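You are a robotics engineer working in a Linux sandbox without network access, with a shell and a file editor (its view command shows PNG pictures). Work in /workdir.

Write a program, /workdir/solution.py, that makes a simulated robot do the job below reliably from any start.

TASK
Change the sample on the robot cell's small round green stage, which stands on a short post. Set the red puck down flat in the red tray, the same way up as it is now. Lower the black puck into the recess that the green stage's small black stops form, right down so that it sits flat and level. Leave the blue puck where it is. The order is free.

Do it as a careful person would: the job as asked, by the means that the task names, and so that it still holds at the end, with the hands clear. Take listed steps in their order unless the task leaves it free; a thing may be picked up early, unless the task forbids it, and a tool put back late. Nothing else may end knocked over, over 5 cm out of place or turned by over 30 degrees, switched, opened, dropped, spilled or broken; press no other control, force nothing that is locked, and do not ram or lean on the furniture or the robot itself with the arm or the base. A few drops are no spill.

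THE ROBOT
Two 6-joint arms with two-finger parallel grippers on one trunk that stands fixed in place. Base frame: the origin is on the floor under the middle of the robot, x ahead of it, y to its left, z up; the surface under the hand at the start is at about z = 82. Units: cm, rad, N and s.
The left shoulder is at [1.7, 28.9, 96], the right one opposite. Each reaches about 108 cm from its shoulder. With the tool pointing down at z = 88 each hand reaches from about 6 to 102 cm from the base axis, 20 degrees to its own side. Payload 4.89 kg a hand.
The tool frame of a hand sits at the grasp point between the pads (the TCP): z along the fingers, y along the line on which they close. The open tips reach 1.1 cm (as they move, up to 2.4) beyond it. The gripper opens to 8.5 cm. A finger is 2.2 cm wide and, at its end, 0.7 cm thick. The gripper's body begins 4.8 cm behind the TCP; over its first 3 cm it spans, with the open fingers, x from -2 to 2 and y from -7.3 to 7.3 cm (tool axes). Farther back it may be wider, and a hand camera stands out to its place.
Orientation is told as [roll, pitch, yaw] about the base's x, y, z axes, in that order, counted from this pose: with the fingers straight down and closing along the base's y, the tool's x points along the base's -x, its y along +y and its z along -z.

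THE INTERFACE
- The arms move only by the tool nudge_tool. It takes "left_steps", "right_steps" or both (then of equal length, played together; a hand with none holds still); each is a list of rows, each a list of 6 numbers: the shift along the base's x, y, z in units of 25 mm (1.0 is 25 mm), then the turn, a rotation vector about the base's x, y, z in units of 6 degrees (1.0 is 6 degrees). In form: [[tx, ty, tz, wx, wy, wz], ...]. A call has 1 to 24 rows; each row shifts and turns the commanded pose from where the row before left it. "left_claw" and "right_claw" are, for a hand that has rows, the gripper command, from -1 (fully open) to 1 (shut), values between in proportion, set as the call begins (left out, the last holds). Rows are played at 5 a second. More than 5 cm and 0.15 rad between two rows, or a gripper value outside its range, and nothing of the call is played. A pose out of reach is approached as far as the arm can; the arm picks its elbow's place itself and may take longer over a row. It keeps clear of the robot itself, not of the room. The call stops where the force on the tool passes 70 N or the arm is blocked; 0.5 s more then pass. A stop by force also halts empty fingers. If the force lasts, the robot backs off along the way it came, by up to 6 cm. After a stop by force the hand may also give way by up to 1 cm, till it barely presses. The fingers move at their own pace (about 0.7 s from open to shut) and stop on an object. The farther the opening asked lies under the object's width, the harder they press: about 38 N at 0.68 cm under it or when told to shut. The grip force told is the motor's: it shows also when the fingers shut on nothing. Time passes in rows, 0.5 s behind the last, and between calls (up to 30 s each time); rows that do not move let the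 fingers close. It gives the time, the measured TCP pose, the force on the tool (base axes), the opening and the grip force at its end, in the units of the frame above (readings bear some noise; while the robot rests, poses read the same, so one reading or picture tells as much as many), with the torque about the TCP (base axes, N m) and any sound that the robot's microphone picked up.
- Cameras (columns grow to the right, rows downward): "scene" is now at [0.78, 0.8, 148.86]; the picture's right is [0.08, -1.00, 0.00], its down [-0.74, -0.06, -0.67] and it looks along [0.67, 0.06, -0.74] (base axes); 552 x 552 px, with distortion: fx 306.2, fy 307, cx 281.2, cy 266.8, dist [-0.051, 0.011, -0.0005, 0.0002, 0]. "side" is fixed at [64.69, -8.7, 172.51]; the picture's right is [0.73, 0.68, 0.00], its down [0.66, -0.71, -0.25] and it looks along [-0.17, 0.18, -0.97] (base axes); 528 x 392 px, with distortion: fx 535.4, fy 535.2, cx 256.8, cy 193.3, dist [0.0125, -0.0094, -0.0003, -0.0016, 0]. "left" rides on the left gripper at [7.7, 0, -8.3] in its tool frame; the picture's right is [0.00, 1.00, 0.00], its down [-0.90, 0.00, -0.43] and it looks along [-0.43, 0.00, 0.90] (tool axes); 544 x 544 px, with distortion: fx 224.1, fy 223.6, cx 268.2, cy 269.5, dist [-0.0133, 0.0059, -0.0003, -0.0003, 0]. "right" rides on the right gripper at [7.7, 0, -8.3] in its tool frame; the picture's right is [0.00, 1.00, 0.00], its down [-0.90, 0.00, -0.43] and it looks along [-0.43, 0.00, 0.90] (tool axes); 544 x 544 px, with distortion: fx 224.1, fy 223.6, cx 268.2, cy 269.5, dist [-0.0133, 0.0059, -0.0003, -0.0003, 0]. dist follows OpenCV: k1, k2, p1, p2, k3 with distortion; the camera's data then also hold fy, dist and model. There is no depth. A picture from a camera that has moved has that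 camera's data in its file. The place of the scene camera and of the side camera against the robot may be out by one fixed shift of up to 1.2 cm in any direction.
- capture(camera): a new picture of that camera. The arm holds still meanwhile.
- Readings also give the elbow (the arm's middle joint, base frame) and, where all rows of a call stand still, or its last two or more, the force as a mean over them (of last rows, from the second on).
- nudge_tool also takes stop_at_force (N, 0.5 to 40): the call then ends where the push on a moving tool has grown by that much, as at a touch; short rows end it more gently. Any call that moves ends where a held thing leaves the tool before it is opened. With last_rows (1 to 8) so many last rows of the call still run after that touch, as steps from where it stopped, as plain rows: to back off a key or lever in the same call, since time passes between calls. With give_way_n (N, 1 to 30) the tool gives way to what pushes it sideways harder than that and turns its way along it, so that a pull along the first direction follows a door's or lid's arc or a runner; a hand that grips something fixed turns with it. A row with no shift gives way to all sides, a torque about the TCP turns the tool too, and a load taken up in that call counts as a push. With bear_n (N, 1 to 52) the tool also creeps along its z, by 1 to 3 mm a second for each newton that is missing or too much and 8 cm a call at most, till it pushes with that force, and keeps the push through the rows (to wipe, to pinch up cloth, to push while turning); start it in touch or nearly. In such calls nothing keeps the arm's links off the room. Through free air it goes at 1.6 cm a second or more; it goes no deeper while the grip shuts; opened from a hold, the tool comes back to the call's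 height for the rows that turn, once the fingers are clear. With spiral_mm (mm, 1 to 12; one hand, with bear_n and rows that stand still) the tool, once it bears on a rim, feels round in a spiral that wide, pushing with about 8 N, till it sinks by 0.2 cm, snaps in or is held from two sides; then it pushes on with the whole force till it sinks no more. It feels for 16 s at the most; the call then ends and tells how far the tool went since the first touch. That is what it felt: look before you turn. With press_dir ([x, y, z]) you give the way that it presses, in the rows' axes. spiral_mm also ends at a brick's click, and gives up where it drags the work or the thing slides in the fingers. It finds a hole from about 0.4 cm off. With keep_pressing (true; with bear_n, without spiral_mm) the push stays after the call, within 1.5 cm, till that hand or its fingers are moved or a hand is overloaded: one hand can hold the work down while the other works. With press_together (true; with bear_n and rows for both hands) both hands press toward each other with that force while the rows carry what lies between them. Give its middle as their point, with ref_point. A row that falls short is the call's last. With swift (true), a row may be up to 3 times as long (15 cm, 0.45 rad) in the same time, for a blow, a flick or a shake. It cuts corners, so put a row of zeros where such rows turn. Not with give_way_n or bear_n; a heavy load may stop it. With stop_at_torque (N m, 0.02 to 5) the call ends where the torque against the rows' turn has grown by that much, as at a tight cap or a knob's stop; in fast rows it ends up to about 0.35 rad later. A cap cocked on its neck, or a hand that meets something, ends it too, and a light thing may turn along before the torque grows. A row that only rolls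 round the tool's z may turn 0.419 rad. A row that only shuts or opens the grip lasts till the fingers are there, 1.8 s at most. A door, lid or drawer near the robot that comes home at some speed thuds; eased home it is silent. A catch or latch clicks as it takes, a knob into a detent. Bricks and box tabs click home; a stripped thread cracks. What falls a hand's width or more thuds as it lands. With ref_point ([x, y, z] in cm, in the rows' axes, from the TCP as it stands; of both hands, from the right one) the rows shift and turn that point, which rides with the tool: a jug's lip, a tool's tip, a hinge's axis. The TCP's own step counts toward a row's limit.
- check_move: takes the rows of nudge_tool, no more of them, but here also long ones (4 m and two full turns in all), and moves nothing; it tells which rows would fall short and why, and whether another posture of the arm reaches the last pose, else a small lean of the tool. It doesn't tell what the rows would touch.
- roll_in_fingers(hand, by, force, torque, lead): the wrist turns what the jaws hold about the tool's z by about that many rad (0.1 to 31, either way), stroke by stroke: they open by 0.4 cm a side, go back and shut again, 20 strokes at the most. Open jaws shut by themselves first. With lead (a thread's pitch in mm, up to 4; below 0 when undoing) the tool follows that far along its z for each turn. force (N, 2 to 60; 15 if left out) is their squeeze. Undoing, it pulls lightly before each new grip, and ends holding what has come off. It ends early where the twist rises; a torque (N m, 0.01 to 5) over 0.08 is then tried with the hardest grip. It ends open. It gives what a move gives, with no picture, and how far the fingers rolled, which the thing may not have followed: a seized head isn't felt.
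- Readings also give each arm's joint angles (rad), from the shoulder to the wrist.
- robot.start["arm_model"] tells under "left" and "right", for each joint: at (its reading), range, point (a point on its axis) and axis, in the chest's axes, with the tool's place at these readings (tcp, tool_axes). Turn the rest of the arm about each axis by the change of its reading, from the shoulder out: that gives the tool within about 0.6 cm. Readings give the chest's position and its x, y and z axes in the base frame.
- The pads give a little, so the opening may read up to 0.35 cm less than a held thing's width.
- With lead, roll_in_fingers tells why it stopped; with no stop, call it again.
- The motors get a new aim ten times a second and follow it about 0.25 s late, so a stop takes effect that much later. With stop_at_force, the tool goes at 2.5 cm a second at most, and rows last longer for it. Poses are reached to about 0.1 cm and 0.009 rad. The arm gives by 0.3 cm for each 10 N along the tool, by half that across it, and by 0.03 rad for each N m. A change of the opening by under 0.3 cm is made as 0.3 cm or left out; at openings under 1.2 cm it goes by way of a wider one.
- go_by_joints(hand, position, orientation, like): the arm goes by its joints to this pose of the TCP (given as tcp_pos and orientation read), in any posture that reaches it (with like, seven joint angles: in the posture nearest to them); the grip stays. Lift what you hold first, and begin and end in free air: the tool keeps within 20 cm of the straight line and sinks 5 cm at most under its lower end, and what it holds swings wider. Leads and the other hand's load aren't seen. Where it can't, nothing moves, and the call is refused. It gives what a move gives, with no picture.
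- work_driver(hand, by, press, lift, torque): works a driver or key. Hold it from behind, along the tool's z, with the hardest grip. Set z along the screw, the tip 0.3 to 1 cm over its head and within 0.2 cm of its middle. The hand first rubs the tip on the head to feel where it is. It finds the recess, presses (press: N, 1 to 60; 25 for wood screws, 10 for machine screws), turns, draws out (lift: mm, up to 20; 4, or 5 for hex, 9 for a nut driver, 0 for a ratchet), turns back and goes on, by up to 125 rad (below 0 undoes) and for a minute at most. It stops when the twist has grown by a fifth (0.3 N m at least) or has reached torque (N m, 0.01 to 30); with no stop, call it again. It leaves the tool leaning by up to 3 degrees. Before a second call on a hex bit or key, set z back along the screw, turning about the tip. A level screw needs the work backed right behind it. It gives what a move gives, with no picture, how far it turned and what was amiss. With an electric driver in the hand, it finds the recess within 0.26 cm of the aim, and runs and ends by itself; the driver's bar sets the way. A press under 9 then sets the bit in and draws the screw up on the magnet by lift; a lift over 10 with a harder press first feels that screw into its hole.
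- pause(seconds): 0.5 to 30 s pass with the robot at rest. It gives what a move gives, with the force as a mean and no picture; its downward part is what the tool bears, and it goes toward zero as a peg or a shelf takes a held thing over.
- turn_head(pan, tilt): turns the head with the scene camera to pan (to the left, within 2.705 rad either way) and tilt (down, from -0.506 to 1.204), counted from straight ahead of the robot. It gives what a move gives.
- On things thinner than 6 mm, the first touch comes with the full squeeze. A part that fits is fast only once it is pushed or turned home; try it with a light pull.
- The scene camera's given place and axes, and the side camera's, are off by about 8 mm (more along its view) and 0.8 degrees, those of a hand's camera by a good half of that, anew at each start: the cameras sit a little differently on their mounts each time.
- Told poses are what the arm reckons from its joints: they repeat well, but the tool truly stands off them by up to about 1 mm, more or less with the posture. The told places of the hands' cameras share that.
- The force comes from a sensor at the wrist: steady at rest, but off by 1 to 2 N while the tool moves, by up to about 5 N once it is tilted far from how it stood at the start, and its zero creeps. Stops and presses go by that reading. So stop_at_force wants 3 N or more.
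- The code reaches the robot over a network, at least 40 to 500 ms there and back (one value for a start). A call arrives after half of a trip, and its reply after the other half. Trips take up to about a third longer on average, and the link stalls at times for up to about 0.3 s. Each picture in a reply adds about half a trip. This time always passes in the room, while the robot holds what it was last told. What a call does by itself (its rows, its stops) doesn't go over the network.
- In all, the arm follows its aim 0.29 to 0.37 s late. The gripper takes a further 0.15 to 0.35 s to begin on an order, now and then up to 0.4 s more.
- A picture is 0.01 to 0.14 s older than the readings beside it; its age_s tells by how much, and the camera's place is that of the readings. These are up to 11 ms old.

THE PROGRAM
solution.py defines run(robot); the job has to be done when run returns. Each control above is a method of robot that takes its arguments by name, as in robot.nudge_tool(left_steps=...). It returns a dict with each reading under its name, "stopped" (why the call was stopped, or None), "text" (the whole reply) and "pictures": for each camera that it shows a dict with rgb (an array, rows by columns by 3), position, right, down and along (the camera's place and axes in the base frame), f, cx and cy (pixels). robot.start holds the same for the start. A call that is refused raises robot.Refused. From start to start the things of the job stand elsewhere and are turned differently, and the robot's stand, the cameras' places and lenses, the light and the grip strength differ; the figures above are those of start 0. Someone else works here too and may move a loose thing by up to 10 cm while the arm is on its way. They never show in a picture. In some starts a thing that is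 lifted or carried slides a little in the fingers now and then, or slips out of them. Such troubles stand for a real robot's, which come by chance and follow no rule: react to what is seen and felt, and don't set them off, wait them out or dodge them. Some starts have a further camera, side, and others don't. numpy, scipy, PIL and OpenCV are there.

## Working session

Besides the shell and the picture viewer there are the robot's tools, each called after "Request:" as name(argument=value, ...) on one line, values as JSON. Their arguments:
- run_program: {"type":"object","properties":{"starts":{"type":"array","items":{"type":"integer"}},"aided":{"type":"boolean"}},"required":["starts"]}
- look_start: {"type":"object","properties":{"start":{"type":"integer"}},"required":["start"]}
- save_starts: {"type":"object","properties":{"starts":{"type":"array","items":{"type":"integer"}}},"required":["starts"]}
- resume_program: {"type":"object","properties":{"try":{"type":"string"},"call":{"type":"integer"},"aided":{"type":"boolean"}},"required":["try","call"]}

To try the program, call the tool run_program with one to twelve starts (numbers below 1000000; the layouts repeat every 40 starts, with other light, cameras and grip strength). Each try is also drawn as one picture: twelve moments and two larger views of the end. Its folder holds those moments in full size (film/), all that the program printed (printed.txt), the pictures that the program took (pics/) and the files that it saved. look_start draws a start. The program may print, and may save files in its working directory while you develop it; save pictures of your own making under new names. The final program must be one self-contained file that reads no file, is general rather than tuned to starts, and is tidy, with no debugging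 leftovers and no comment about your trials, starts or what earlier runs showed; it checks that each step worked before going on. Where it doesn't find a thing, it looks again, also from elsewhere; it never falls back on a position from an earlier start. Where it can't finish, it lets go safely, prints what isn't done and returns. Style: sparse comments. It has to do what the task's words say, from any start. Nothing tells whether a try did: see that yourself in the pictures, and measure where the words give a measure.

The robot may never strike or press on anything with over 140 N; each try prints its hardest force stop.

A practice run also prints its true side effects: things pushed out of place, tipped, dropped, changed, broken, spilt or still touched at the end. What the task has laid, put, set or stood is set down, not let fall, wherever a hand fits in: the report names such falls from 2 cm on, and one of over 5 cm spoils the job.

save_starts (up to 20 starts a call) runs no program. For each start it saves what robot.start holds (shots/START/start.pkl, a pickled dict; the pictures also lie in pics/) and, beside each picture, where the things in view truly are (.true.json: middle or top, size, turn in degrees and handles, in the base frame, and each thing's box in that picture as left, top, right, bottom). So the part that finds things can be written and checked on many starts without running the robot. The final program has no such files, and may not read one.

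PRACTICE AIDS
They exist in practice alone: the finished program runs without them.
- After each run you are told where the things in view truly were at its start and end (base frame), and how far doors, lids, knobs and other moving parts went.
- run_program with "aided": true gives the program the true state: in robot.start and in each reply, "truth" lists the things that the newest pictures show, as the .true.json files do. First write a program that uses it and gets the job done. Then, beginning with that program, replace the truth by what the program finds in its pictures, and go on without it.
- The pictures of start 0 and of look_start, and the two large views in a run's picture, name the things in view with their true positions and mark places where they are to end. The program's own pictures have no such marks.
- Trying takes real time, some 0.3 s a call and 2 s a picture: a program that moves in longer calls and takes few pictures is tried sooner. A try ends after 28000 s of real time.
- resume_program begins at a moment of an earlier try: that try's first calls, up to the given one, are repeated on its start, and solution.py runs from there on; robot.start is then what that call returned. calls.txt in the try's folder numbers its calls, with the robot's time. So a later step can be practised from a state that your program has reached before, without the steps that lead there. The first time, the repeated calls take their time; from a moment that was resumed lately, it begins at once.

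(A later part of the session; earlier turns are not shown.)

```bash
cd /workdir && cat build.sh bd.sh ed.py && wc -l src/* && cat src/a_geom.py
```

```text
#!/bin/sh
cd /workdir; cat src/a_geom.py src/b_vision.py src/c_job.py ${1:+src/$1.py} > solution.py; python -m py_compile solution.py && wc -l solution.py
#!/bin/sh
cd /workdir; cat src/d_spy.py src/${1:-drop}_tail.py > src/d_drop.py; ./build.sh d_drop
class F:
    def __init__(s,p): s.p='/workdir/src/'+{'a':'a_geom','b':'b_vision','c':'c_job','d':'d_spy'}[p]+'.py'; s.s=open(s.p).read()
    def sub(s,a,b):
        assert s.s.count(a)==1,(s.s.count(a),a); s.s=s.s.replace(a,b); open(s.p,'w').write(s.s); return s
    def cut(s,a,b,new):
        i=s.s.index(a); j=s.s.index(b,i) if b else len(s.s); s.s=s.s[:i]+new+s.s[j:]; open(s.p,'w').write(s.s); return s
  410 src/a_geom.py
  426 src/b_vision.py
  466 src/c_job.py
  126 src/d_collect.py
   73 src/d_drop.py
   52 src/d_spy.py
   21 src/drop_tail.py
  343 src/old_b_vision.py
 1917 total
"""Change the sample on the green stage: red puck into the red tray, black puck into the recess.

Lengths are cm. A hand pose is (x, y, z, yaw, lean); lean tips the tool about the line on which
the fingers close. A solid is an upright prism (x, y, yaw, half x, half y, rounding, foot, top).
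"""
import heapq
from collections import namedtuple
from contextlib import suppress

import cv2
import numpy as np
from scipy.optimize import least_squares
from scipy.spatial.transform import Rotation

HANDS = ("left", "right")
CHANNELS = ("red", "green", "blue")
UP = np.array([0.0, 0.0, 1.0])
TOOL_DOWN = np.diag([-1.0, 1.0, -1.0])

TABLE_Z = 82.0
PUCK_R, PUCK_H, PUCK_RING, PUCK_GROOVE, PUCK_BEVEL = 2.0, 2.5, 1.59, 0.11, 0.033
STAGE_RISE, STAGE_R, STAGE_THICK, POST_R = 8.0, 3.6, 0.65, 1.4
STOP_HALF, STOP_H, RECESS_PLAY = (0.25, 1.2), 0.6, 0.3
TRAY_HALF, TRAY_H, TRAY_WALL, TRAY_FLOOR = np.array([7.0, 4.25]), 2.5, 0.5, 0.4
SLOT_PITCH = 4.0
LOOSE_H = 3.4

# The cell's fittings as boxes (x0, x1, y0, y1, foot, top), measured from the foot of the stage;
# x runs along the table's slots, away from the control panel.
FITTINGS = np.array([
    [-26.3, 40.3, -50.0, -25.8, 0.0, 0.9],      # conveyor: base plate
    [-8.4, -2.0, -41.0, -28.4, 0.0, 16.2],      # supports and motor
    [2.5, 9.5, -41.0, -28.6, 0.0, 11.0],
    [1.8, 10.4, -41.0, -27.3, 9.8, 18.7],
    [14.4, 17.1, -31.0, -27.9, 0.0, 20.0],
    [19.2, 24.8, -41.0, -29.0, 0.0, 18.3],
    [-15.5, 34.0, -43.0, -31.5, 18.5, 23.2],    # belt
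    [-14.5, 4.5, -38.5, -33.6, 22.0, 27.4],     # pusher and its hoses
    [-3.0, 12.0, -50.0, -36.0, 0.0, 28.5],
    [-23.5, -14.2, -46.5, -32.4, 0.0, 29.0],    # columns
    [31.0, 40.0, -47.0, -32.4, 0.0, 24.0],
    [-21.5, -15.0, -12.0, -8.4, 0.0, 12.3],     # sensors
    [-25.0, -18.2, -22.7, -19.0, 0.0, 13.4],
    [-28.0, -21.5, -1.7, 2.0, 0.0, 13.4],
    [-20.7, -14.4, 8.8, 12.7, 0.0, 11.3],
    [-31.0, -22.0, 19.0, 50.0, 0.0, 17.0],
    [-22.0, 8.0, 33.0, 62.0, 0.0, 23.0],        # second stage and funnel
    [8.0, 36.0, 40.0, 64.0, 0.0, 34.0],         # cabinet
    [28.0, 52.0, 9.0, 34.0, 0.0, 75.0],         # the cell's robot
    [4.0, 30.0, 14.0, 29.0, 59.0, 85.0],
    [7.0, 15.0, 18.0, 25.2, 42.0, 60.0],
    [20.4, 40.5, -18.5, -4.2, 0.0, 3.5],        # teach pendant
    [-4.1, 4.1, -4.1, 4.1, 0.0, 0.7],           # foot of the stage
])
WORK_AREA = (-16.0, 27.0, -26.0, 8.0)
TABLE_AREA = (-31.0, 45.0, -31.0, 32.0)

UPPER_ARM, FOREARM, UPPER_OFFSET, WRIST_OFFSET, WRIST_LINK, HAND_LENGTH = 42.5, 39.2, 13.8, 13.3, 10.0, 24.2
MAX_STRETCH, MAX_TWIST, MAX_LEAN = 80.6, 2.75, 1.15
CAMERA_AT = np.array([7.7, 0.0, -8.3])
CAMERA_AXES = np.array([[0.0, -0.903, -0.43], [1.0, 0.0, 0.0], [0.0, -0.43, 0.903]])
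FULL_OPEN, SQUEEZE, GRIP_DEPTH, PINCH_DEPTH = 8.5, 1.2, 1.5, 0.3
SAFE_Z, PARK, HOVER = 122.0, np.array([32.0, 38.0, 126.0, 0.0, 0.0]), 5.0

# How well an outline has to match, and the prices by which moves are compared.
FAINT, CONFIRMED, SURE = 0.2, 0.27, 0.33
REGRIP_PRICE, SWAP_PRICE, FAIR_PRICE, DEAD_END_PRICE = 1.0, 1.5, 2.0, 12.0
ATTEMPTS = 10

Move = namedtuple("Move", "price held take put goal")


class Trouble(Exception):
    """A step did not work out; the job goes on from a fresh look."""


def unit(v):
    return v / (np.linalg.norm(v, axis=-1, keepdims=True) + 1e-9)


def wrap(angle):
    return (angle + np.pi) % (2 * np.pi) - np.pi


def heading(angle):
    return np.stack([np.cos(angle), np.sin(angle), np.zeros_like(angle)], -1)


def turn_z(angle):
    return Rotation.from_rotvec([0.0, 0.0, angle]).as_matrix()


def grid(*axes):
    return np.stack(np.meshgrid(*axes, indexing="ij"), -1).reshape(-1, len(axes))


def raised(poses, by):
    return poses + np.array([0.0, 0.0, by, 0.0, 0.0])


def tool_axes(poses):
    ahead, side = heading(poses[..., 3]), heading(poses[..., 3] + np.pi / 2)
    along = ahead * np.sin(poses[..., 4:]) - UP * np.cos(poses[..., 4:])
    return np.stack([np.cross(side, along), side, along], -1)


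def beyond_corner(u, v):
    return np.sqrt(np.maximum(u, 0) ** 2 + np.maximum(v, 0) ** 2) + np.minimum(np.maximum(u, v), 0)


def gap(points, solids, radii=0.0, headroom=1.0):
    """Signed distance from each point or ball to the nearest solid; room above a solid counts headroom-fold."""
    x, y, z, radii = (np.asarray(values, np.float32) for values in (*np.moveaxis(points, -1, 0), radii))
    least = np.full(x.shape, 99.0, np.float32)
    for cx, cy, yaw, hx, hy, rounding, foot, top in np.asarray(solids, np.float32):
        c, s = np.cos(yaw), np.sin(yaw)
        u, v = abs((x - cx) * c + (y - cy) * s) - hx, abs((y - cy) * c - (x - cx) * s) - hy
        flat, tall = beyond_corner(u, v) - rounding, np.maximum(foot - z, z - top)
        least = np.minimum(least, np.maximum(beyond_corner(flat, tall) - radii, headroom * (z - top - radii)))
    return least


def in_sight(eye, points, solids):
    steps = np.linspace(0.03, 0.9, 30)[:, None]
    rays = points[..., None, :] + (eye - points)[..., None, :] * steps
    return gap(rays, solids).min(-1) > 0.1


def floor_under(points, solids, ceiling):
    """The height of the table, or of the highest solid below the ceiling, at each point."""
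    floors = np.array(points[..., 2])
    for solid in solids:
        if solid[7] < ceiling + 1:
            covered = gap(points, [[*solid[:6], -999, 999]]) < 0
            floors[covered] = np.maximum(floors[covered], min(solid[7], ceiling))
    return floors


def slab(top):
    return [0, 0, 0, 300, 300, 0, 0, top]


def tip_reach(width):
    return np.sqrt(5.715 ** 2 - (width / 2 - 0.51) ** 2) - 3.28


def finger_balls(width):
    """The fingers' ends as balls (x, y, z, radius) in the tool frame."""
    tip, pad = tip_reach(width), width / 2
    balls = [(x, pad + 0.35, tip - back, 0.4) for x in (-0.8, 0, 0.8) for back in (0.35, 1.1)]
    balls += [(x, pad + 0.55, tip - back, 0.68) for x in (-0.55, 0.55) for back in (2.0, 3.1)]
    return np.array(balls + [(x, -y, z, r) for x, y, z, r in balls])


def gripper_balls(width):
    """The rest of the hand, with its camera, as balls in the tool frame."""
    tip, pad = tip_reach(width), width / 2
    balls = [(x, pad + 1.0, tip - 4.8, 1.2) for x in (-0.7, 0.7)]
    for t in (0.0, 0.33, 0.67, 1.0):
        balls.append((0, (pad + 1.8) * (1 - t) + 5.9 * t, (tip - 5.4) * (1 - t) - 8.2 * t, 1.55))
    balls += [(0, 2.3, -6.8, 2.1), (-4.5, 0.7, -9.7, 1.5), (-4.5, 0.7, -12.0, 1.5)]
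    balls += [(x, -y, z, r) for x, y, z, r in balls]
    balls += [(0, 0, -6.8, 2.1), (8.15, 0, -9.4, 2.1), (5.4, 0, -11.2, 1.1), (0, 0, -10.5, 3.8), (0, 0, -13.5, 4.0)]
    return np.array(balls + [(0, 0, -back, 4.3) for back in (16.5, 19.5, 22.5, 26.0)])


def rim_basis(axis):
    first = unit(np.cross(axis, [0.0, 1.0, 0.0] if abs(axis[1]) < 0.8 else UP))
    return first, np.cross(axis, first)


def ring(axis, count):
    first, second = rim_basis(axis)
    angles = np.linspace(0, 2 * np.pi, count, endpoint=False)[:, None]
    return first * np.cos(angles) + second * np.sin(angles)


def tumbled_axes():
    """Ways in which a fallen puck may rest: flat, propped up on something or on its side."""
    propped = unit(heading(np.radians(np.arange(0, 360, 45))) + 1.2 * UP)
    return np.r_[[UP], propped, heading(np.radians(np.arange(0, 180, 20)))]


class Puck:
    """A puck's middle and the direction of its top face."""

    def __init__(self, centre, axis=UP):
        self.centre, self.axis = np.array(centre, float), unit(np.array(axis, float))

    @property
    def tilt(self):
        return np.arccos(min(abs(self.axis[2]), 1.0))

    @property
    def lying(self):
        return self.tilt > np.pi / 4

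    @property
    def half_height(self):
        return PUCK_H / 2 * np.cos(self.tilt) + PUCK_R * np.sin(self.tilt)

    @property
    def width(self):
        """Between the fingers, for a puck in the tool frame."""
        return PUCK_H if abs(self.axis[1]) > 0.5 else 2 * PUCK_R

    def rim(self):
        return self.centre + ring(self.axis, 8) * PUCK_R

    def solids(self):
        x, y, z = self.centre
        shape = (np.arctan2(self.axis[1], self.axis[0]), PUCK_H / 2, PUCK_R, 0) if self.lying else (0, 0, 0, PUCK_R)
        return [[x, y, *shape, z - self.half_height, z + self.half_height]]

    def balls(self):
        rims = [self.centre + ring(self.axis, 8) * (PUCK_R - 0.2) + self.axis * end for end in (-1.05, 1.05)]
        return np.c_[np.concatenate(rims), np.full(16, 0.3)]

    def seen_from(self, origin, axes):
        return Puck((self.centre - origin) @ axes, self.axis @ axes)

    def placed(self, origin, axes):
        return Puck(origin + axes @ self.centre, axes @ self.axis)


class Tray:
    def __init__(self, foot, yaw):
        self.foot, self.yaw = np.array(foot, float), yaw

    @property
    def centre(self):
        return self.foot + UP * TRAY_H / 2

    def rim(self):
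        return self.foot + grid([-1, 0, 1], [-1, 1], [1]) * np.r_[TRAY_HALF, TRAY_H] @ turn_z(self.yaw).T

    def solids(self):
        walls = [[*self.foot[:2], self.yaw, *TRAY_HALF, 0, self.foot[2], self.foot[2] + TRAY_FLOOR]]
        for k in (0, 1):
            half = np.where(np.arange(2) == k, TRAY_WALL / 2, TRAY_HALF)
            for sign in (-1, 1):
                middle = self.foot + turn_z(self.yaw)[:, k] * sign * (TRAY_HALF[k] - TRAY_WALL / 2)
                walls.append([*middle[:2], self.yaw, *half, 0, self.foot[2], self.foot[2] + TRAY_H])
        return walls

    def inside(self, point):
        """How far a point lies within the walls."""
        return (TRAY_HALF - TRAY_WALL - abs((point - self.foot) @ turn_z(self.yaw))[:2]).min()


class Cell:
    """The foot of the stage and the direction of the table's slots."""

    def __init__(self, foot, yaw):
        self.foot, self.yaw = np.array(foot, float), yaw

    @property
    def seat(self):
        return self.foot + UP * STAGE_RISE

    def points(self, area, step, height=0.0):
        local = grid(np.arange(area[0], area[1], step), np.arange(area[2], area[3], step), [height])
        return self.foot + local @ turn_z(self.yaw).T

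    def fittings(self):
        middle = np.c_[FITTINGS[:, :2].mean(1), FITTINGS[:, 2:4].mean(1)] @ turn_z(self.yaw)[:2, :2].T
        half = (FITTINGS[:, [1, 3]] - FITTINGS[:, [0, 2]]) / 2
        ones = np.ones(len(FITTINGS))
        return np.c_[middle + self.foot[:2], ones * self.yaw, half, ones * 0, FITTINGS[:, 4:] + self.foot[2]].tolist()

    def stage(self):
        x, y, z = self.seat
        stops = [[*(self.seat + heading(way) * (PUCK_R + RECESS_PLAY + STOP_HALF[0]))[:2], way, *STOP_HALF, 0, z, z + STOP_H]
                 for way in self.yaw + np.arange(4) * np.pi / 2]
        return stops + [[x, y, 0, 0, 0, POST_R, self.foot[2], z], [x, y, 0, 0, 0, STAGE_R, z - STAGE_THICK, z]]


class Arm:
    """Reach and clearance of one arm, for many poses at a time."""

    def __init__(self, hand, start):
        model = start["arm_model"][hand]
        self.base = np.array(start["chest position"]) + np.array(model["point"][0]) @ np.array(start["chest axes"])
        self.inward = -np.sign(self.base[1])

    def bearing(self, point):
        way = point[..., :2] - self.base[:2]
        offset = np.arcsin(np.minimum(WRIST_OFFSET / np.linalg.norm(way, axis=-1), 1))
        return np.arctan2(way[..., 1], way[..., 0]) - self.inward * offset

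    def unwind(self, poses):
        poses = np.array(poses, float)
        bearing = self.bearing(poses)
        poses[..., 3] = bearing + wrap(poses[..., 3] - bearing)
        return poses

    def joints(self, poses):
        along = tool_axes(poses)[..., 2]
        wrist = poses[..., :3] - HAND_LENGTH * along
        bearing = self.bearing(wrist)
        left = heading(bearing + np.pi / 2)
        bend = wrist - WRIST_LINK * unit(np.cross(along, left))
        return wrist, bend, bend - self.inward * WRIST_OFFSET * left, bearing

    def spare_reach(self, poses):
        """Stretch left over; below zero where the arm cannot take the pose."""
        _, _, end, bearing = self.joints(poses)
        stretch = np.linalg.norm(end - self.base, axis=-1)
        fine = (abs(poses[..., 3] - bearing) < MAX_TWIST) & (stretch > 25)
        return np.where(fine, MAX_STRETCH - stretch, -9.0)

    def link_balls(self, poses):
        wrist, bend, end, bearing = self.joints(poses)
        left = heading(bearing + np.pi / 2)
        way = unit(end - self.base)
        stretch = np.minimum(np.linalg.norm(end - self.base, axis=-1, keepdims=True), UPPER_ARM + FOREARM)
        near = (UPPER_ARM ** 2 - FOREARM ** 2 + stretch ** 2) / (2 * stretch)
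        elbow = self.base + way * near + np.cross(way, left) * np.sqrt(np.maximum(UPPER_ARM ** 2 - near ** 2, 0))
        offset = self.inward * UPPER_OFFSET * left
        links = [(wrist, bend, np.linspace(0, 1.1, 4), 4.3), (bend, end, np.linspace(0.2, 1.2, 5), 4.4),
                 (end, elbow, np.linspace(0.08, 0.92, 10), 4.4), (elbow, elbow + offset, np.linspace(0, 1.1, 4), 6.0),
                 (elbow + offset, self.base + offset, np.linspace(0.1, 0.6, 5), 5.5)]
        centres = [a[:, None] + (b - a)[:, None] * t[:, None] for a, b, t, _ in links]
        return np.concatenate(centres, 1), np.concatenate([np.full(len(t), r) for _, _, t, r in links])

    def clearance(self, poses, width, solids, extra=(), headroom=1.0):
        """Least gap to the solids; the headroom is for the fingertips and for the extra balls near them."""
        axes = tool_axes(poses)

        def least(balls, factor):
            return gap(poses[:, None, :3] + balls[:, :3] @ axes.transpose(0, 2, 1), solids, balls[:, 3], factor).min(1)

        centres, radii = self.link_balls(poses)
        gaps = [least(np.array([*finger_balls(width), *extra]), headroom), least(gripper_balls(width), 1.0),
                gap(centres, solids, radii + 0.5).min(1)]
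        return np.where(self.spare_reach(poses) < 0, -9.0, np.min(gaps, 0))


def pose_distance(a, b):
    return np.linalg.norm((a - b) * [1, 1, 1, 9, 20], axis=-1)


def line(start, goal, step):
    count = int(pose_distance(start, goal) / step) + 2
    return np.linspace(start, goal, count)


def find_path(start, goal, clearance, rng):
    """Shortest chain of straight moves that keeps a margin, or None."""
    ends = np.array([start, goal])
    near = [raised(ends, by) for by in (2.5, 5, 9, 14, 20)]
    near += [ends - np.c_[tool_axes(ends)[..., 2] * by, np.zeros((2, 2))] for by in (5, 10, 16)]
    between = start + rng.uniform(-0.1, 1.1, (300, 5)) * (goal - start)
    between += rng.normal(0, 1, (300, 5)) * [7, 7, 5, 0.4, 0.15] + [-3, 0, 6, 0, 0.05]
    pool = np.concatenate(near + [between])
    pool_gaps, end_gaps = clearance(pool), clearance(ends)
    for margin in (1.8, 1.0, 0.4):
        nodes = np.r_[ends, pool[pool_gaps > margin][:60]]
        to_goal = pose_distance(nodes, goal)
        queue, done, budget = [(0.0, 0.0, [0])], set(), 350
        while queue and budget:
            _, cost, chain = heapq.heappop(queue)
            if chain[-1] in done:
                continue
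            if len(chain) > 1:
                budget -= 1
                poses = line(nodes[chain[-2]], nodes[chain[-1]], 1.0)
                # The margin tapers off toward an end that is itself in close quarters.
                ramps = end_gaps - 0.15 + 0.25 * np.maximum(pose_distance(poses[:, None], ends) - 2, 0)
                if (clearance(poses) < np.minimum(margin, ramps.min(1))).any():
                    continue
            if chain[-1] == 1:
                return nodes[chain[1:]]
            done.add(chain[-1])
            for k, step in enumerate(pose_distance(nodes, nodes[chain[-1]]) + 3):
                if k not in done:
                    heapq.heappush(queue, (cost + step + 1.3 * to_goal[k], cost + step, chain + [k]))
    return None


def grips():
    """Ways to hold a puck, each as the puck in the tool frame, with a price."""
    tip, options = tip_reach(2 * PUCK_R), []
    # Across the wall at any lean, so deep that the tips still clear the stops.
    for lean in np.radians(np.arange(-180, 180, 10)):
        sin, cos = np.sin(lean), np.cos(lean)
        axis, height = -np.array([sin, 0.0, cos]), STOP_H + 0.3 + (tip - GRIP_DEPTH) * abs(cos) + 1.1 * abs(sin)
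        offset = np.sign(cos) * (PUCK_H / 2 - height) * (abs(cos) > np.cos(MAX_LEAN))
        options.append((Puck(UP * GRIP_DEPTH + axis * offset, axis), 0.3 * abs(sin) + 1.5 * max(abs(sin) - 0.42, 0)))
    # By what stands out over the tray's wall: the upper rim of a flat puck, the faces of a lying one.
    for sign in (-1, 1):
        options.append((Puck(UP * (tip - PINCH_DEPTH + PUCK_H / 2), sign * UP), 1.5))
        options.append((Puck(UP * (tip_reach(PUCK_H) + 0.45), [0, sign, 0]), 0.8))
    return options


def poses_for(held, puck):
    """The hand poses that bring a held puck to where this one is."""
    upright = np.arctan2(-held.axis[0], -held.axis[2])
    polar, azimuth = np.arccos(puck.axis[2]), np.arctan2(puck.axis[1], puck.axis[0])
    if held.width == PUCK_H:
        turns = grid([azimuth - held.axis[1] * np.pi / 2], np.linspace(-1, 1, 7 * (puck.tilt > 1.3)))
    elif puck.tilt > 0.25:
        turns = np.array([[azimuth, upright - polar], [azimuth + np.pi, upright + polar]])
    else:
        turns = grid(np.radians(np.arange(0, 360, 10)), [upright + np.pi * (puck.axis[2] < 0)])
    poses = np.c_[np.tile(puck.centre, (len(turns), 1)), wrap(turns)]
    poses = poses[abs(poses[:, 4]) < MAX_LEAN]
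    poses[:, :3] -= tool_axes(poses) @ held.centre
    return poses
```

```bash
cd /workdir && cat src/c_job.py | head -420
```

```text
class Hand(Arm):
    """Moves one hand and takes its pictures."""

    def __init__(self, robot, name):
        super().__init__(name, robot.start)
        self.robot, self.name, self.state = robot, name, robot.start
        self.mount = np.zeros(6)
        self.calibrated = False

    def reading(self, key):
        return np.array(self.state[f"{self.name}_{key}"], float)

    @property
    def width(self):
        return float(self.reading("grip_width"))

    @property
    def frame(self):
        return self.reading("tcp_pos"), Rotation.from_euler("xyz", self.reading("orientation")).as_matrix() @ TOOL_DOWN

    @property
    def pose(self):
        place, axes = self.frame
        yaw = np.arctan2(-axes[0, 1], axes[1, 1])
        return self.unwind(np.r_[place, yaw, np.arctan2(axes[:, 2] @ heading(yaw), -axes[2, 2])])

    def holds(self, held):
        return abs(self.width - held.width) < 0.45 and self.reading("grasp_force") > 1

    def nudge(self, rows, **options):
        try:
            self.state = self.robot.nudge_tool(**{f"{self.name}_steps": np.asarray(rows).tolist()}, **options)
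        except self.robot.Refused as refusal:
            raise Trouble(f"a move was refused: {refusal}")
        return self.state["stopped"]

    def open_to(self, width):
        if abs(self.width - width) > 0.2:
            self.nudge(np.zeros((1, 6)), **{f"{self.name}_claw": 1 - 2 * width / FULL_OPEN})

    def advance(self, goal, step, **options):
        """Go straight toward a pose; tells why the move was stopped, if it was."""
        start = self.pose
        count = int(max(np.linalg.norm((goal - start)[:3]) / step, np.linalg.norm((goal - start)[3:]) / 0.11)) + 1
        poses = np.linspace(start, goal, count + 1)
        axes = tool_axes(poses)
        axes[0] = self.frame[1]
        turns = Rotation.from_matrix(axes[1:] @ axes[:-1].transpose(0, 2, 1)).as_rotvec()
        rows = np.c_[np.diff(poses[:, :3], axis=0) / 2.5, turns / np.radians(6)]
        for part in np.array_split(rows, (count + 23) // 24):
            if self.nudge(part, **options):
                return self.state["stopped"]
        return None

    def move(self, goal, step=2.2, **options):
        stopped = self.advance(goal, step, **options)
        if stopped or pose_distance(self.pose, goal) > 1.0:
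            raise Trouble(f"the {self.name} hand did not arrive: {(stopped or 'it fell short').split(';')[0]}")

    def ease(self, goal):
        self.move(goal, 0.4, stop_at_force=6)

    def view(self):
        return View(self.robot.capture(camera=self.name)["pictures"][self.name], self.width).mount(self.mount)

    def rise_to(self, height, step=2.2):
        if self.pose[2] < height - 0.2:
            self.move(raised(self.pose, height - self.pose[2]), step)

    @property
    def rest(self):
        return PARK * [1, -self.inward, 1, 1, 1]


def displaced(before, after):
    if after is None:
        return True
    shift = np.linalg.norm(after.centre - before.centre)
    return shift > 0.9 or abs(np.sin(after.yaw - before.yaw)) > 0.12 if isinstance(after, Tray) else shift > 0.5


class Job:
    def __init__(self, robot):
        self.robot, self.rng = robot, np.random.default_rng(0)
        self.hand, self.spare = (Hand(robot, name) for name in HANDS)
        self.cell, self.things = None, {}
        self.carried = self.held = None
        self.exit_height, self.opening = 0.0, FULL_OPEN
        self.set_down, self.astray, self.snags = set(), set(), []

    def solids(self, but=None):
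        loose = [solid for name, thing in self.things.items() if name != but for solid in thing.solids()]
        return self.cell.fittings() + self.cell.stage() + loose

    def screens(self, but):
        return self.solids(but) + (self.held.placed(*self.hand.frame).solids() if self.held else [])

    def clearance(self, poses):
        """For free moves, which also stay above whatever may be on the table or the stage unseen."""
        unseen = [slab(TABLE_Z + LOOSE_H)] + Puck(self.cell.seat + UP * (STOP_H + PUCK_H / 2)).solids()
        return self.hand.clearance(poses, self.hand.width, self.solids() + unseen, self.held.balls() if self.held else ())

    def travel(self, goal):
        if pose_distance(self.hand.pose, goal) < 0.3:
            return
        path = find_path(self.hand.pose, goal, self.clearance, self.rng)
        if path is None:
            raise Trouble("there is no free way for the hand")
        for pose in path:
            self.hand.move(pose)

    def look(self, target, distance, earlier, slant=0.0):
        """A view of the target at about this slant, if possible from another side than the earlier ones."""
        count, draw = 800, self.rng.uniform
        poses = np.c_[np.zeros((count, 3)), self.hand.bearing(target) + draw(-2, 2, count), draw(-0.4, 0.6, count)]
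        axes = tool_axes(poses)
        rays = np.einsum("nij,nj->ni", axes @ CAMERA_AXES, unit(draw([-0.2, -0.45, 1], [0.2, -0.05, 1], (count, 3))))
        stretch = 1 + draw(0, 1, count) ** 3
        eyes = target - rays * distance * stretch[:, None]
        poses[:, :3] = eyes - axes @ CAMERA_AT
        free = self.clearance(poses) > 2
        if not free.any():
            raise Trouble("there is no room to look")
        hidden = 1 - in_sight(eyes[:, None], target + ring(UP, 6) * PUCK_R + UP * PUCK_R, self.solids()).mean(1)
        cost = 0.015 * pose_distance(poses, self.hand.pose) + 3 * stretch + 3 * hidden
        cost += (1.25 + 16 * slant) * (np.arccos(-unit(rays)[:, 2]) - slant) ** 2
        for yaw, ray in earlier:
            cost += np.exp(-((poses[:, 3] - yaw) / 0.8) ** 2) + 5 * slant * np.exp(-((rays - ray) ** 2).sum(1) / 0.4)
        best = np.where(free, cost, np.inf).argmin()
        earlier.append((poses[best, 3], rays[best]))
        self.travel(poses[best])
        return self.hand.view()

    def find_cell(self):
        """Find the stage from high up, first where the fixed cameras suggest it."""
        room, area = Cell([0, 0, TABLE_Z], 0.0), (40, 115, -65, 65)
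        views = [View(picture) for name, picture in self.robot.start["pictures"].items() if name not in HANDS]
        guesses = sorted((guess for view in views for guess in stage_guesses(view, room, area)), key=lambda g: -g[0])
        lookouts = [(np.clip(np.arctan2(spot[1], spot[0]), -0.2, 0.4), 50) for _, spot in guesses[:1]]
        self.spare.rise_to(SAFE_Z)
        self.spare.move(self.spare.rest)
        self.hand.rise_to(SAFE_Z)
        for bearing, reach in lookouts + [(0.05, 54), (0.35, 52), (-0.2, 56), (0.1, 44)]:
            self.hand.move(np.r_[heading(np.array(bearing))[:2] * reach, SAFE_Z, bearing, 0.35])
            view = self.hand.view()
            seat = find_stage(view, room, area)
            if seat is not None:
                self.cell = Cell(np.r_[seat[:2], TABLE_Z], 0.0)
                self.cell.yaw = slot_direction(views + [view], self.cell)
                return
        raise Trouble("the green stage was not found")

    def calibrate(self):
        """Measure the stage and the mount of the hand's camera together."""
        sightings, earlier = [], []
        for distance in (30, 22, 17, 16, 19, 25, 17, 21):
            view = self.look(self.cell.seat, distance, earlier)
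            seat = find_stage(view, self.cell, (-11, 11, -11, 11))
            sightings += [] if seat is None else [(view, seat)]
            if len(sightings) < 4:
                continue
            seat, mount, scatter = calibrate(sightings)
            if scatter < 2:
                views = [view.mount(mount) for view, _ in sightings]
                self.hand.mount, self.hand.calibrated = mount, True
                self.cell.foot = seat - UP * STAGE_RISE
                self.cell.yaw = slot_direction(views, self.cell)
                for view in reversed(views):
                    self.discover(view)
                return
        raise Trouble("the views of the stage do not agree")

    def search(self, view, name):
        if name == "tray":
            return find_tray(view, self.cell, self.screens(name))
        area, axes = (TABLE_AREA, tumbled_axes()) if name in self.astray else (WORK_AREA, [UP])
        return find_puck(view, name, self.cell, self.screens(name), area, axes)

    def discover(self, view):
        for name in ("tray", "red", "blue", "black"):
            if name not in {*self.things, *self.astray, self.carried}:
                seen, merit = self.search(view, name)
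                if merit > SURE:
                    self.things[name] = seen

    def examine(self, colour, guess):
        """Measure a puck from three sides; it is forgotten if they do not bear the guess out. Gives the last view."""
        astray, earlier = colour in self.astray, []
        self.things[colour] = guess
        try:
            views = [self.look(guess.centre, 15, earlier, 0.5) for _ in range(3)]
        finally:
            del self.things[colour]
        guesses = [guess] + [Puck(guess.centre, axis) for axis in tumbled_axes() if astray]
        puck, merit = measure_puck(views, colour, guesses, self.solids())
        if merit > CONFIRMED:
            kept = puck.axis @ guess.axis
            trusted = not astray or colour in self.set_down and puck.lying and abs(kept) > 0.7
            self.things[colour] = Puck(puck.centre, puck.axis * kept if trusted else top_end(views, puck))
        return views[-1]

    def locate(self, name):
        """Look over the table until the thing is found; tells whether it was."""
        spots = np.array([[9, -15, 0], [-5, -13, 0], [0, -2, 4], [16, -19, 0], [13, -4, 0], [5, -21, 0]])
        if name in self.astray:
            spots = np.r_[spots[2::-1], spots[3:], grid([0, -20, 22], [-2, -22, 18], [0])]
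        earlier = []
        for spot in self.cell.foot + spots @ turn_z(self.cell.yaw).T:
            if name in self.things:
                break
            with suppress(Trouble):
                seen, merit = self.search(self.look(spot, 23, earlier, 0.2), name)
                if merit > SURE and name not in self.astray:
                    self.things[name] = seen
                elif merit > FAINT and name != "tray":
                    self.examine(name, seen)
        return name in self.things

    def need(self, name):
        if not self.locate(name):
            self.astray |= {name} - {"tray"}
            raise Trouble(f"the {'red tray' if name == 'tray' else name + ' puck'} was not found")
        return self.things[name]

    def anything_moved(self, view):
        """Check the loose things against a view, and look for those that are not where they were."""
        before = dict(self.things)
        for name, known in before.items():
            screens = self.screens(name)
            if view.shows(known.rim(), screens).mean() < 0.7 or view.scale(known.centre) < 7:
                continue
            seen, merit = self.search(view, name) if name == "tray" else fit_puck([view], name, known, screens)
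            if merit < FAINT or displaced(known, seen):
                del self.things[name]
            elif view.centred(seen.centre):
                self.things[name] = seen
        self.discover(view)
        for name in before:
            self.locate(name)
        return any(displaced(known, self.things.get(name)) for name, known in before.items())

    def goals(self, colour):
        if colour == "black":
            spots = [self.cell.seat]
        else:
            tray = self.need("tray")
            spots = [tray.foot + heading(tray.yaw) * along + UP * TRAY_FLOOR for along in (0, -3.5, 3.5)]
        pucks = [Puck(spot + UP * PUCK_H / 2) for spot in spots]
        return [puck for puck in pucks if gap(np.r_[puck.rim(), [puck.centre]], self.solids(colour)).min() > 0.2]

    def relay_spots(self, colour):
        """Open places on the table at which a puck can be put down, flat or lying, to be taken anew."""
        points = self.cell.foot + grid([-8, 4, 16], [-16, 0, 16], [0]) @ turn_z(self.cell.yaw).T
        axes = [UP, -UP, *heading(self.cell.yaw + np.arange(16) * np.pi / 8)]
        return [Puck(point + UP * Puck(point, axis).half_height, axis)
                for point in points[gap(points, self.solids(colour)) > 3.5] for axis in axes]

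    def ways(self, hand, colour, holds, pucks):
        """For each hold and puck, the best way for the hand to be there: (price, opening, pose)."""
        solids = self.solids(colour) + [slab(TABLE_Z)]
        table = np.full((len(holds), len(pucks), 7), np.inf)
        for row, held in zip(table, holds):
            groups = [poses_for(held, puck) for puck in pucks]
            owners = np.repeat(np.arange(len(pucks)), [len(group) for group in groups])
            if not len(owners):
                continue
            poses = hand.unwind(np.concatenate(groups))
            lifted = np.concatenate([raised(poses, by) for by in (0, HOVER / 2, HOVER)])
            effort = 0.04 * abs(poses[:, 3] - hand.bearing(poses)) + 0.08 * abs(poses[:, 3:] - [hand.pose[3], 0]).sum(1)
            effort += sum(2.0 * (pose_distance(poses, snag) < 4) for snag in self.snags)
            entries = []
            for play, price in ((1.5, 0.0), (0.7, 0.45)):
                room = hand.clearance(lifted, held.width + play, solids, finger_balls(held.width), 6.0).reshape(3, -1).min(0)
                risk = np.where(room > -0.4, 0.3 * np.maximum(1.5 - room, 0) + 3 * np.exp(-room / 0.2), np.inf)
                entries.append(np.c_[price + effort + risk, np.full(len(poses), held.width + play), poses])
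            entries = np.concatenate(entries)
            for owner in np.unique(owners):
                own = entries[np.tile(owners, 2) == owner]
                row[owner] = own[own[:, 0].argmin()]
        return table

    def plan(self, hand, colour):
        """The first move of the cheapest chain that brings a puck to its place, top up."""
        goals = self.goals(colour)
        if not goals:
            raise Trouble(f"the place for the {colour} puck is taken")
        holds, prices = zip(*grips(), *[(self.held, np.inf)] * bool(self.held))
        if self.held:
            takes = np.r_[np.full((len(holds) - 1, 7), np.inf), np.zeros((1, 7))]
        else:
            takes = self.ways(hand, colour, holds, [self.need(colour)])[:, 0]
            takes[:, 0] += prices
        for pucks in (goals, goals + self.relay_spots(colour)):
            puts = self.ways(hand, colour, holds, pucks)
            to_go = np.r_[0.15 * np.sign(range(len(goals))), np.full(len(pucks) - len(goals), DEAD_END_PRICE)]
            for _ in range(4):
                onward = (puts[..., 0] + to_go).min(1) + prices
                to_go = np.minimum(to_go, REGRIP_PRICE + (puts[..., 0] + onward[:, None]).min(0))
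            totals = takes[:, :1] + puts[..., 0] + to_go
            if totals.min() < FAIR_PRICE:
                break
        hold, puck = np.unravel_index(totals.argmin(), totals.shape)
        return Move(totals.min(), holds[hold], takes[hold, 1:], puts[hold, puck, 1:], pucks[puck])

    def choose_move(self, colour):
        """Plan how to take a puck, and change hands if the other one gets at it much better."""
        self.locate("blue")
        move = self.plan(self.hand, colour)
        if move.price > FAIR_PRICE and (other := self.plan(self.spare, colour)).price + SWAP_PRICE < move.price:
            self.travel(self.hand.rest)
            self.hand, self.spare, move = self.spare, self.hand, other
            if not self.hand.calibrated:
                self.calibrate()
        if np.isinf(move.price):
            del self.things[colour]
            raise Trouble(f"no hand can get at the {colour} puck")
        return move

    def approach(self, colour):
        """Hover over a puck, ready to take it; gives the pose and the hold for that."""
        for _ in range(ATTEMPTS):
            move = self.choose_move(colour)
            self.opening, pose = move.take[0], move.take[1:]
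            self.hand.open_to(self.opening)
            self.travel(raised(pose, HOVER))
            if not self.anything_moved(self.hand.view()):
                pose = self.aim(move.held, self.things[colour], pose)
                self.travel(raised(pose, HOVER))
                return pose, move.held
        raise Trouble(f"the {colour} puck does not stay put")

    def aim(self, held, puck, near):
        poses = self.hand.unwind(poses_for(held, puck))
        if not len(poses):
            raise Trouble("the hand would have to lean too far")
        return poses[pose_distance(poses, near).argmin()]

    def pick(self, colour):
        pose, held = self.approach(colour)
        self.exit_height = pose[2] + HOVER
        del self.things[colour]
        self.set_down.discard(colour)
        self.snags.append(pose)
        self.hand.ease(pose)
        self.hand.open_to(held.width - SQUEEZE)
        if not self.hand.holds(held):
            raise Trouble(f"the fingers missed the {colour} puck")
        self.carried, self.held = colour, held
        self.back_out()
        self.snags.clear()

    def inspect_load(self):
        """Measure the puck in the fingers; gives the view."""
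        if not self.hand.holds(self.held):
            raise Trouble(f"the {self.carried} puck has left the fingers")
        view = self.hand.view()
        held, merit = fit_held(view, self.hand.frame, self.held)
        if merit > FAINT:
            self.held = held
        return view

    def carry(self):
        """Hover over the best place that the hold allows, and give that place."""
        for _ in range(ATTEMPTS):
            move = self.plan(self.hand, self.carried)
            if np.isinf(move.price):
                raise Trouble(f"there is no room to set the {self.carried} puck down")
            self.opening, pose = move.put[0], move.put[1:]
            self.travel(raised(pose, HOVER))
            if not self.anything_moved(self.inspect_load()) and self.held.axis @ move.held.axis > np.cos(0.2):
                self.travel(raised(pose, HOVER))
                return move.goal
        raise Trouble("things do not stay put")

    def touch_down(self, goal):
        """Lower the load until it is borne; tells whether that was at the height of the goal."""
        self.hand.ease(raised(self.aim(self.held, goal, self.hand.pose), 1.3))
        self.inspect_load()
        pose = self.aim(self.held, goal, self.hand.pose)
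        self.hand.ease(raised(pose, 1.0))
        if self.hand.advance(raised(pose, -0.6), 0.15, stop_at_force=4) is None:
            raise Trouble(f"the {self.carried} puck met no ground")
        self.inspect_load()
        return self.held.placed(*self.hand.frame).centre[2] - goal.centre[2] < STOP_H / 2

    def place(self):
        colour, goal = self.carried, self.carry()
        self.exit_height = self.hand.pose[2]
        # A puck that stays perched is let go all the same: it is then examined and taken afresh.
        if not self.touch_down(goal):
            self.touch_down(goal)
        self.hand.open_to(self.opening)
        self.things[colour], self.carried, self.held = goal, None, None
        self.set_down.add(colour)
        self.back_out()

    def back_out(self):
        pose, height, self.exit_height = self.hand.pose, self.exit_height, 0.0
        if pose[2] < height - 0.2:
            self.hand.move(raised(pose, height - pose[2]), 0.5, stop_at_force=12)

    def in_place(self, colour):
        if colour not in self.set_down:
            return False
        self.anything_moved(self.examine(colour, self.need(colour)))
        puck = self.need(colour)
        foot = puck.centre - puck.axis * PUCK_H / 2
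        if colour == "red":
            return self.need("tray").inside(foot) > 1.0 and puck.tilt < 0.3 and foot[2] < TABLE_Z + TRAY_FLOOR + 0.8
        offset = abs((foot - self.cell.seat) @ turn_z(self.cell.yaw))
        return offset[:2].max() < RECESS_PLAY + 0.05 and offset[2] + puck.tilt * PUCK_R < STOP_H / 2

    def recover(self):
        self.hand.state = self.robot.pause(seconds=1.0)
        if self.carried and not self.hand.holds(self.held):
            self.astray.add(self.carried)
            self.carried = self.held = None
        with suppress(Trouble):
```

```bash
cd /workdir && sed -n 420,470p src/c_job.py; cat src/d_spy.py src/drop_tail.py; cat tr.sh sm.py
```

```text
        with suppress(Trouble):
            if not self.carried:
                self.hand.open_to(self.opening)
            self.back_out()

    def let_go(self):
        """Set the load down on whatever lies below."""
        pose = self.hand.pose
        self.exit_height = pose[2]
        with suppress(Trouble):
            self.hand.advance(raised(pose, TABLE_Z - pose[2]), 0.3, stop_at_force=4)
            self.hand.open_to(self.opening)
        self.recover()

    def bring(self, colour):
        """Work on one puck until it is seen in its place; tells whether it is."""
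        for _ in range(ATTEMPTS):
            try:
                if self.cell is None:
                    self.find_cell()
                if not self.hand.calibrated:
                    self.calibrate()
                if not self.carried:
                    if self.in_place(colour):
                        return True
                    self.pick(colour)
                self.place()
            except Trouble as trouble:
                print(f"Starting over with the {colour} puck: {trouble}.")
                self.recover()
        if self.carried:
            self.let_go()
        return False

    def withdraw(self):
        if self.cell is not None:
            with suppress(Trouble):
                self.travel(self.hand.rest)


def run(robot):
    job = Job(robot)
    # The second round makes sure that both pucks have stayed in place.
    done = {colour: job.bring(colour) for colour in ("red", "black") * 2}
    job.withdraw()
    for colour, place in (("red", "in the red tray"), ("black", "in the recess of the stage")):
        print(f"The {colour} puck sits flat {place}." if done[colour] else f"Not done: the {colour} puck is not {place}.")


import pickle, functools, time
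np.set_printoptions(precision=2, suppress=True, linewidth=200)
TRACE = []
class Spy:
    def __init__(self, robot):
        self.r, self.start, self.Refused, self.log, self.last, self.stack = robot, robot.start, robot.Refused, [], robot.start, ['']
    def note(self, *a): TRACE.append(f"{self.last['clock']:6.1f} " + ' ' * len(self.stack) + ' '.join(map(str, a)))
    def __getattr__(self, name):
        def call(**kw):
            self.last = r = getattr(self.r, name)(**kw); h = 'right' if 'right_steps' in kw else 'left'
            extra = [l for l in r['text'].splitlines() if not l.startswith(('left', 'right', 'clock', 'chest', 'head'))]
            self.note('.', name[:5], h[0], r[h + '_tcp_pos'], r[h + '_orientation'], r[h + '_grip_width'], r[h + '_grasp_force'], r[h + '_force'], extra or '')
            return r
        return call
    def capture(self, camera):
        r = self.r.capture(camera=camera)
        p = dict(r['pictures'][camera]); p['rgb'] = cv2.imencode('.png', p['rgb'])[1]
        self.log.append(('/'.join(self.stack), camera, p, {k: v for k, v in self.last.items() if k != 'pictures'}, r.get('truth')))
        self.note('PIC', len(self.log) - 1, [(t['centre'], t['tilt']) for t in r.get('truth') or [] if 'workp' in t['name']])
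        return r
def show(x):
    if isinstance(x, Puck): return f'Puck({x.centre},{x.axis})'
    if isinstance(x, Tray): return f'Tray({x.foot},{np.degrees(x.yaw):.1f})'
    if isinstance(x, Move): return f'{x.price:.2f} held {x.held.axis} take {x.take} put {x.put} {x.goal.axis}'
    if isinstance(x, tuple): return '(' + ', '.join(map(show, x)) + ')'
    if isinstance(x, (float, np.floating)): return f'{x:.2f}'
    return 'view' if isinstance(x, View) else str(x)
def traced(f):
    @functools.wraps(f)
    def g(*a, **k):
        tag = f.__name__ + ''.join(':' + x for x in a if isinstance(x, str))
        SPY.stack.append(tag); t = time.process_time()
        try: r = f(*a, **k)
        except Trouble as e:
            SPY.stack.pop(); SPY.note(tag, 'TROUBLE', e); raise
        SPY.stack.pop(); SPY.note(tag, '->', show(r), f'[{time.process_time() - t:.1f}s]'); return r
    return g
for n in ('calibrate', 'fit_held', 'measure_puck', 'top_end'): globals()[n] = traced(globals()[n])
_fp, _ft = fit_puck, fit_tray
fit_puck = lambda *a, **k: (_fp if SPY.stack[-1].startswith('search') else traced(_fp))(*a, **k)
fit_tray = lambda *a, **k: (_ft if SPY.stack[-1].startswith('search') else traced(_ft))(*a, **k)
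for n in ('find_cell', 'calibrate', 'search', 'anything_moved', 'carry', 'plan', 'approach', 'pick', 'place', 'in_place', 'recover', 'touch_down', 'let_go', 'swap_hands'):
    if hasattr(Job, n): setattr(Job, n, traced(getattr(Job, n)))
_run = run
def run(robot):
    global SPY
    SPY = Spy(robot)
    try: _run(SPY)
    finally:
        pickle.dump(SPY.log, open('log.pkl', 'wb')); open('trace.txt', 'w').write('\n'.join(TRACE))
import os
ATTEMPTS = 24
DROPS = {'red': 3, 'black': 3}
RNG = np.random.default_rng(int.from_bytes(os.urandom(4), 'little'))
_carry = Job.carry
def carry(self):
    c = self.carried
    goal = self.goals(c)[0]
    if DROPS[c] and np.linalg.norm(self.plan(self.hand, c).goal.centre - goal.centre) < 5:
        here = self.hand.pose; t = RNG.uniform(0.3, 1.1)
        P = np.tile(here, (300, 1)); P[:, :3] = here[:3] * (1 - t) + (goal.centre + UP * 7) * t + RNG.uniform([-2, -2, 0], [2, 2, 4], (300, 3))
        P[:, 3] = self.hand.bearing(here) + RNG.uniform(-2.5, 2.5, 300); P[:, 4] = RNG.uniform(-1.1, 1.1, 300)
        ok = self.clearance(P) > 1.2
        if ok.any():
            DROPS[c] -= 1
            P = P[ok][:10]; self.travel(P[abs(P[:, 4] - here[4]).argmax()])
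            self.hand.open_to(self.held.width + 0.5); self.hand.open_to(self.held.width - 1.2)
            SPY.note('DROPPED', c, self.hand.pose)
            raise Trouble('dropped')
    return _carry(self)
Job.carry = carry
#!/bin/sh
# tr.sh run [from] [to]: trace without plain moves
awk '!/\. nudge/ || /stopped|sound|thud/' runs/$1/trace.txt | sed -e 's/; the commanded pose[^]]*//' -e 's/ \[0\.[0-4]s\]//' -e 's/  */ /g' | sed -n "${2:-1},${3:-80}p" | cut -c1-${4:-190}
import sys,re
for run in sys.argv[1:]:
    print('==',run); truth=''
    for l in open(run+'/trace.txt'):
        w=l.split(); l=re.sub(r'\s+',' ',l.strip()); l=re.sub(r' \[\d+\.\ds\]','',l).replace('-0. ','0 ').replace('. ',' ').replace('Puck','')
        if w[1]=='PIC': truth=l.split(' ',3)[3]; pic=w[2]; continue
        if w[1].startswith('measure_puck'):
            g=[float(x) for x in l.split('[')[1].split(']')[0].split()]; T=eval(truth)
            t=min(T,key=lambda t:sum((a-b)**2 for a,b in zip(t[0],g))) if T else None
            print(l.replace('measure_puck','M'),'pic',pic,'T',t)
        elif w[1]=='top_end': print('   top',l.split('->')[1])
        elif w[1]=='DROPPED': print(' '.join(w[:3]))
        elif 'TROUBLE' in l and w[1].split(':')[0] in('pick','place','in_place','calibrate','find_cell') and 'dropped' not in l: print(l[:150])
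        elif w[1].startswith('approach') and 'TROUBLE' not in l: print(l[:110])
        elif w[1]=='touch_down' and 'False' in l: print(l)
        elif w[1].startswith('in_place') and 'True' in l: print(l)
```

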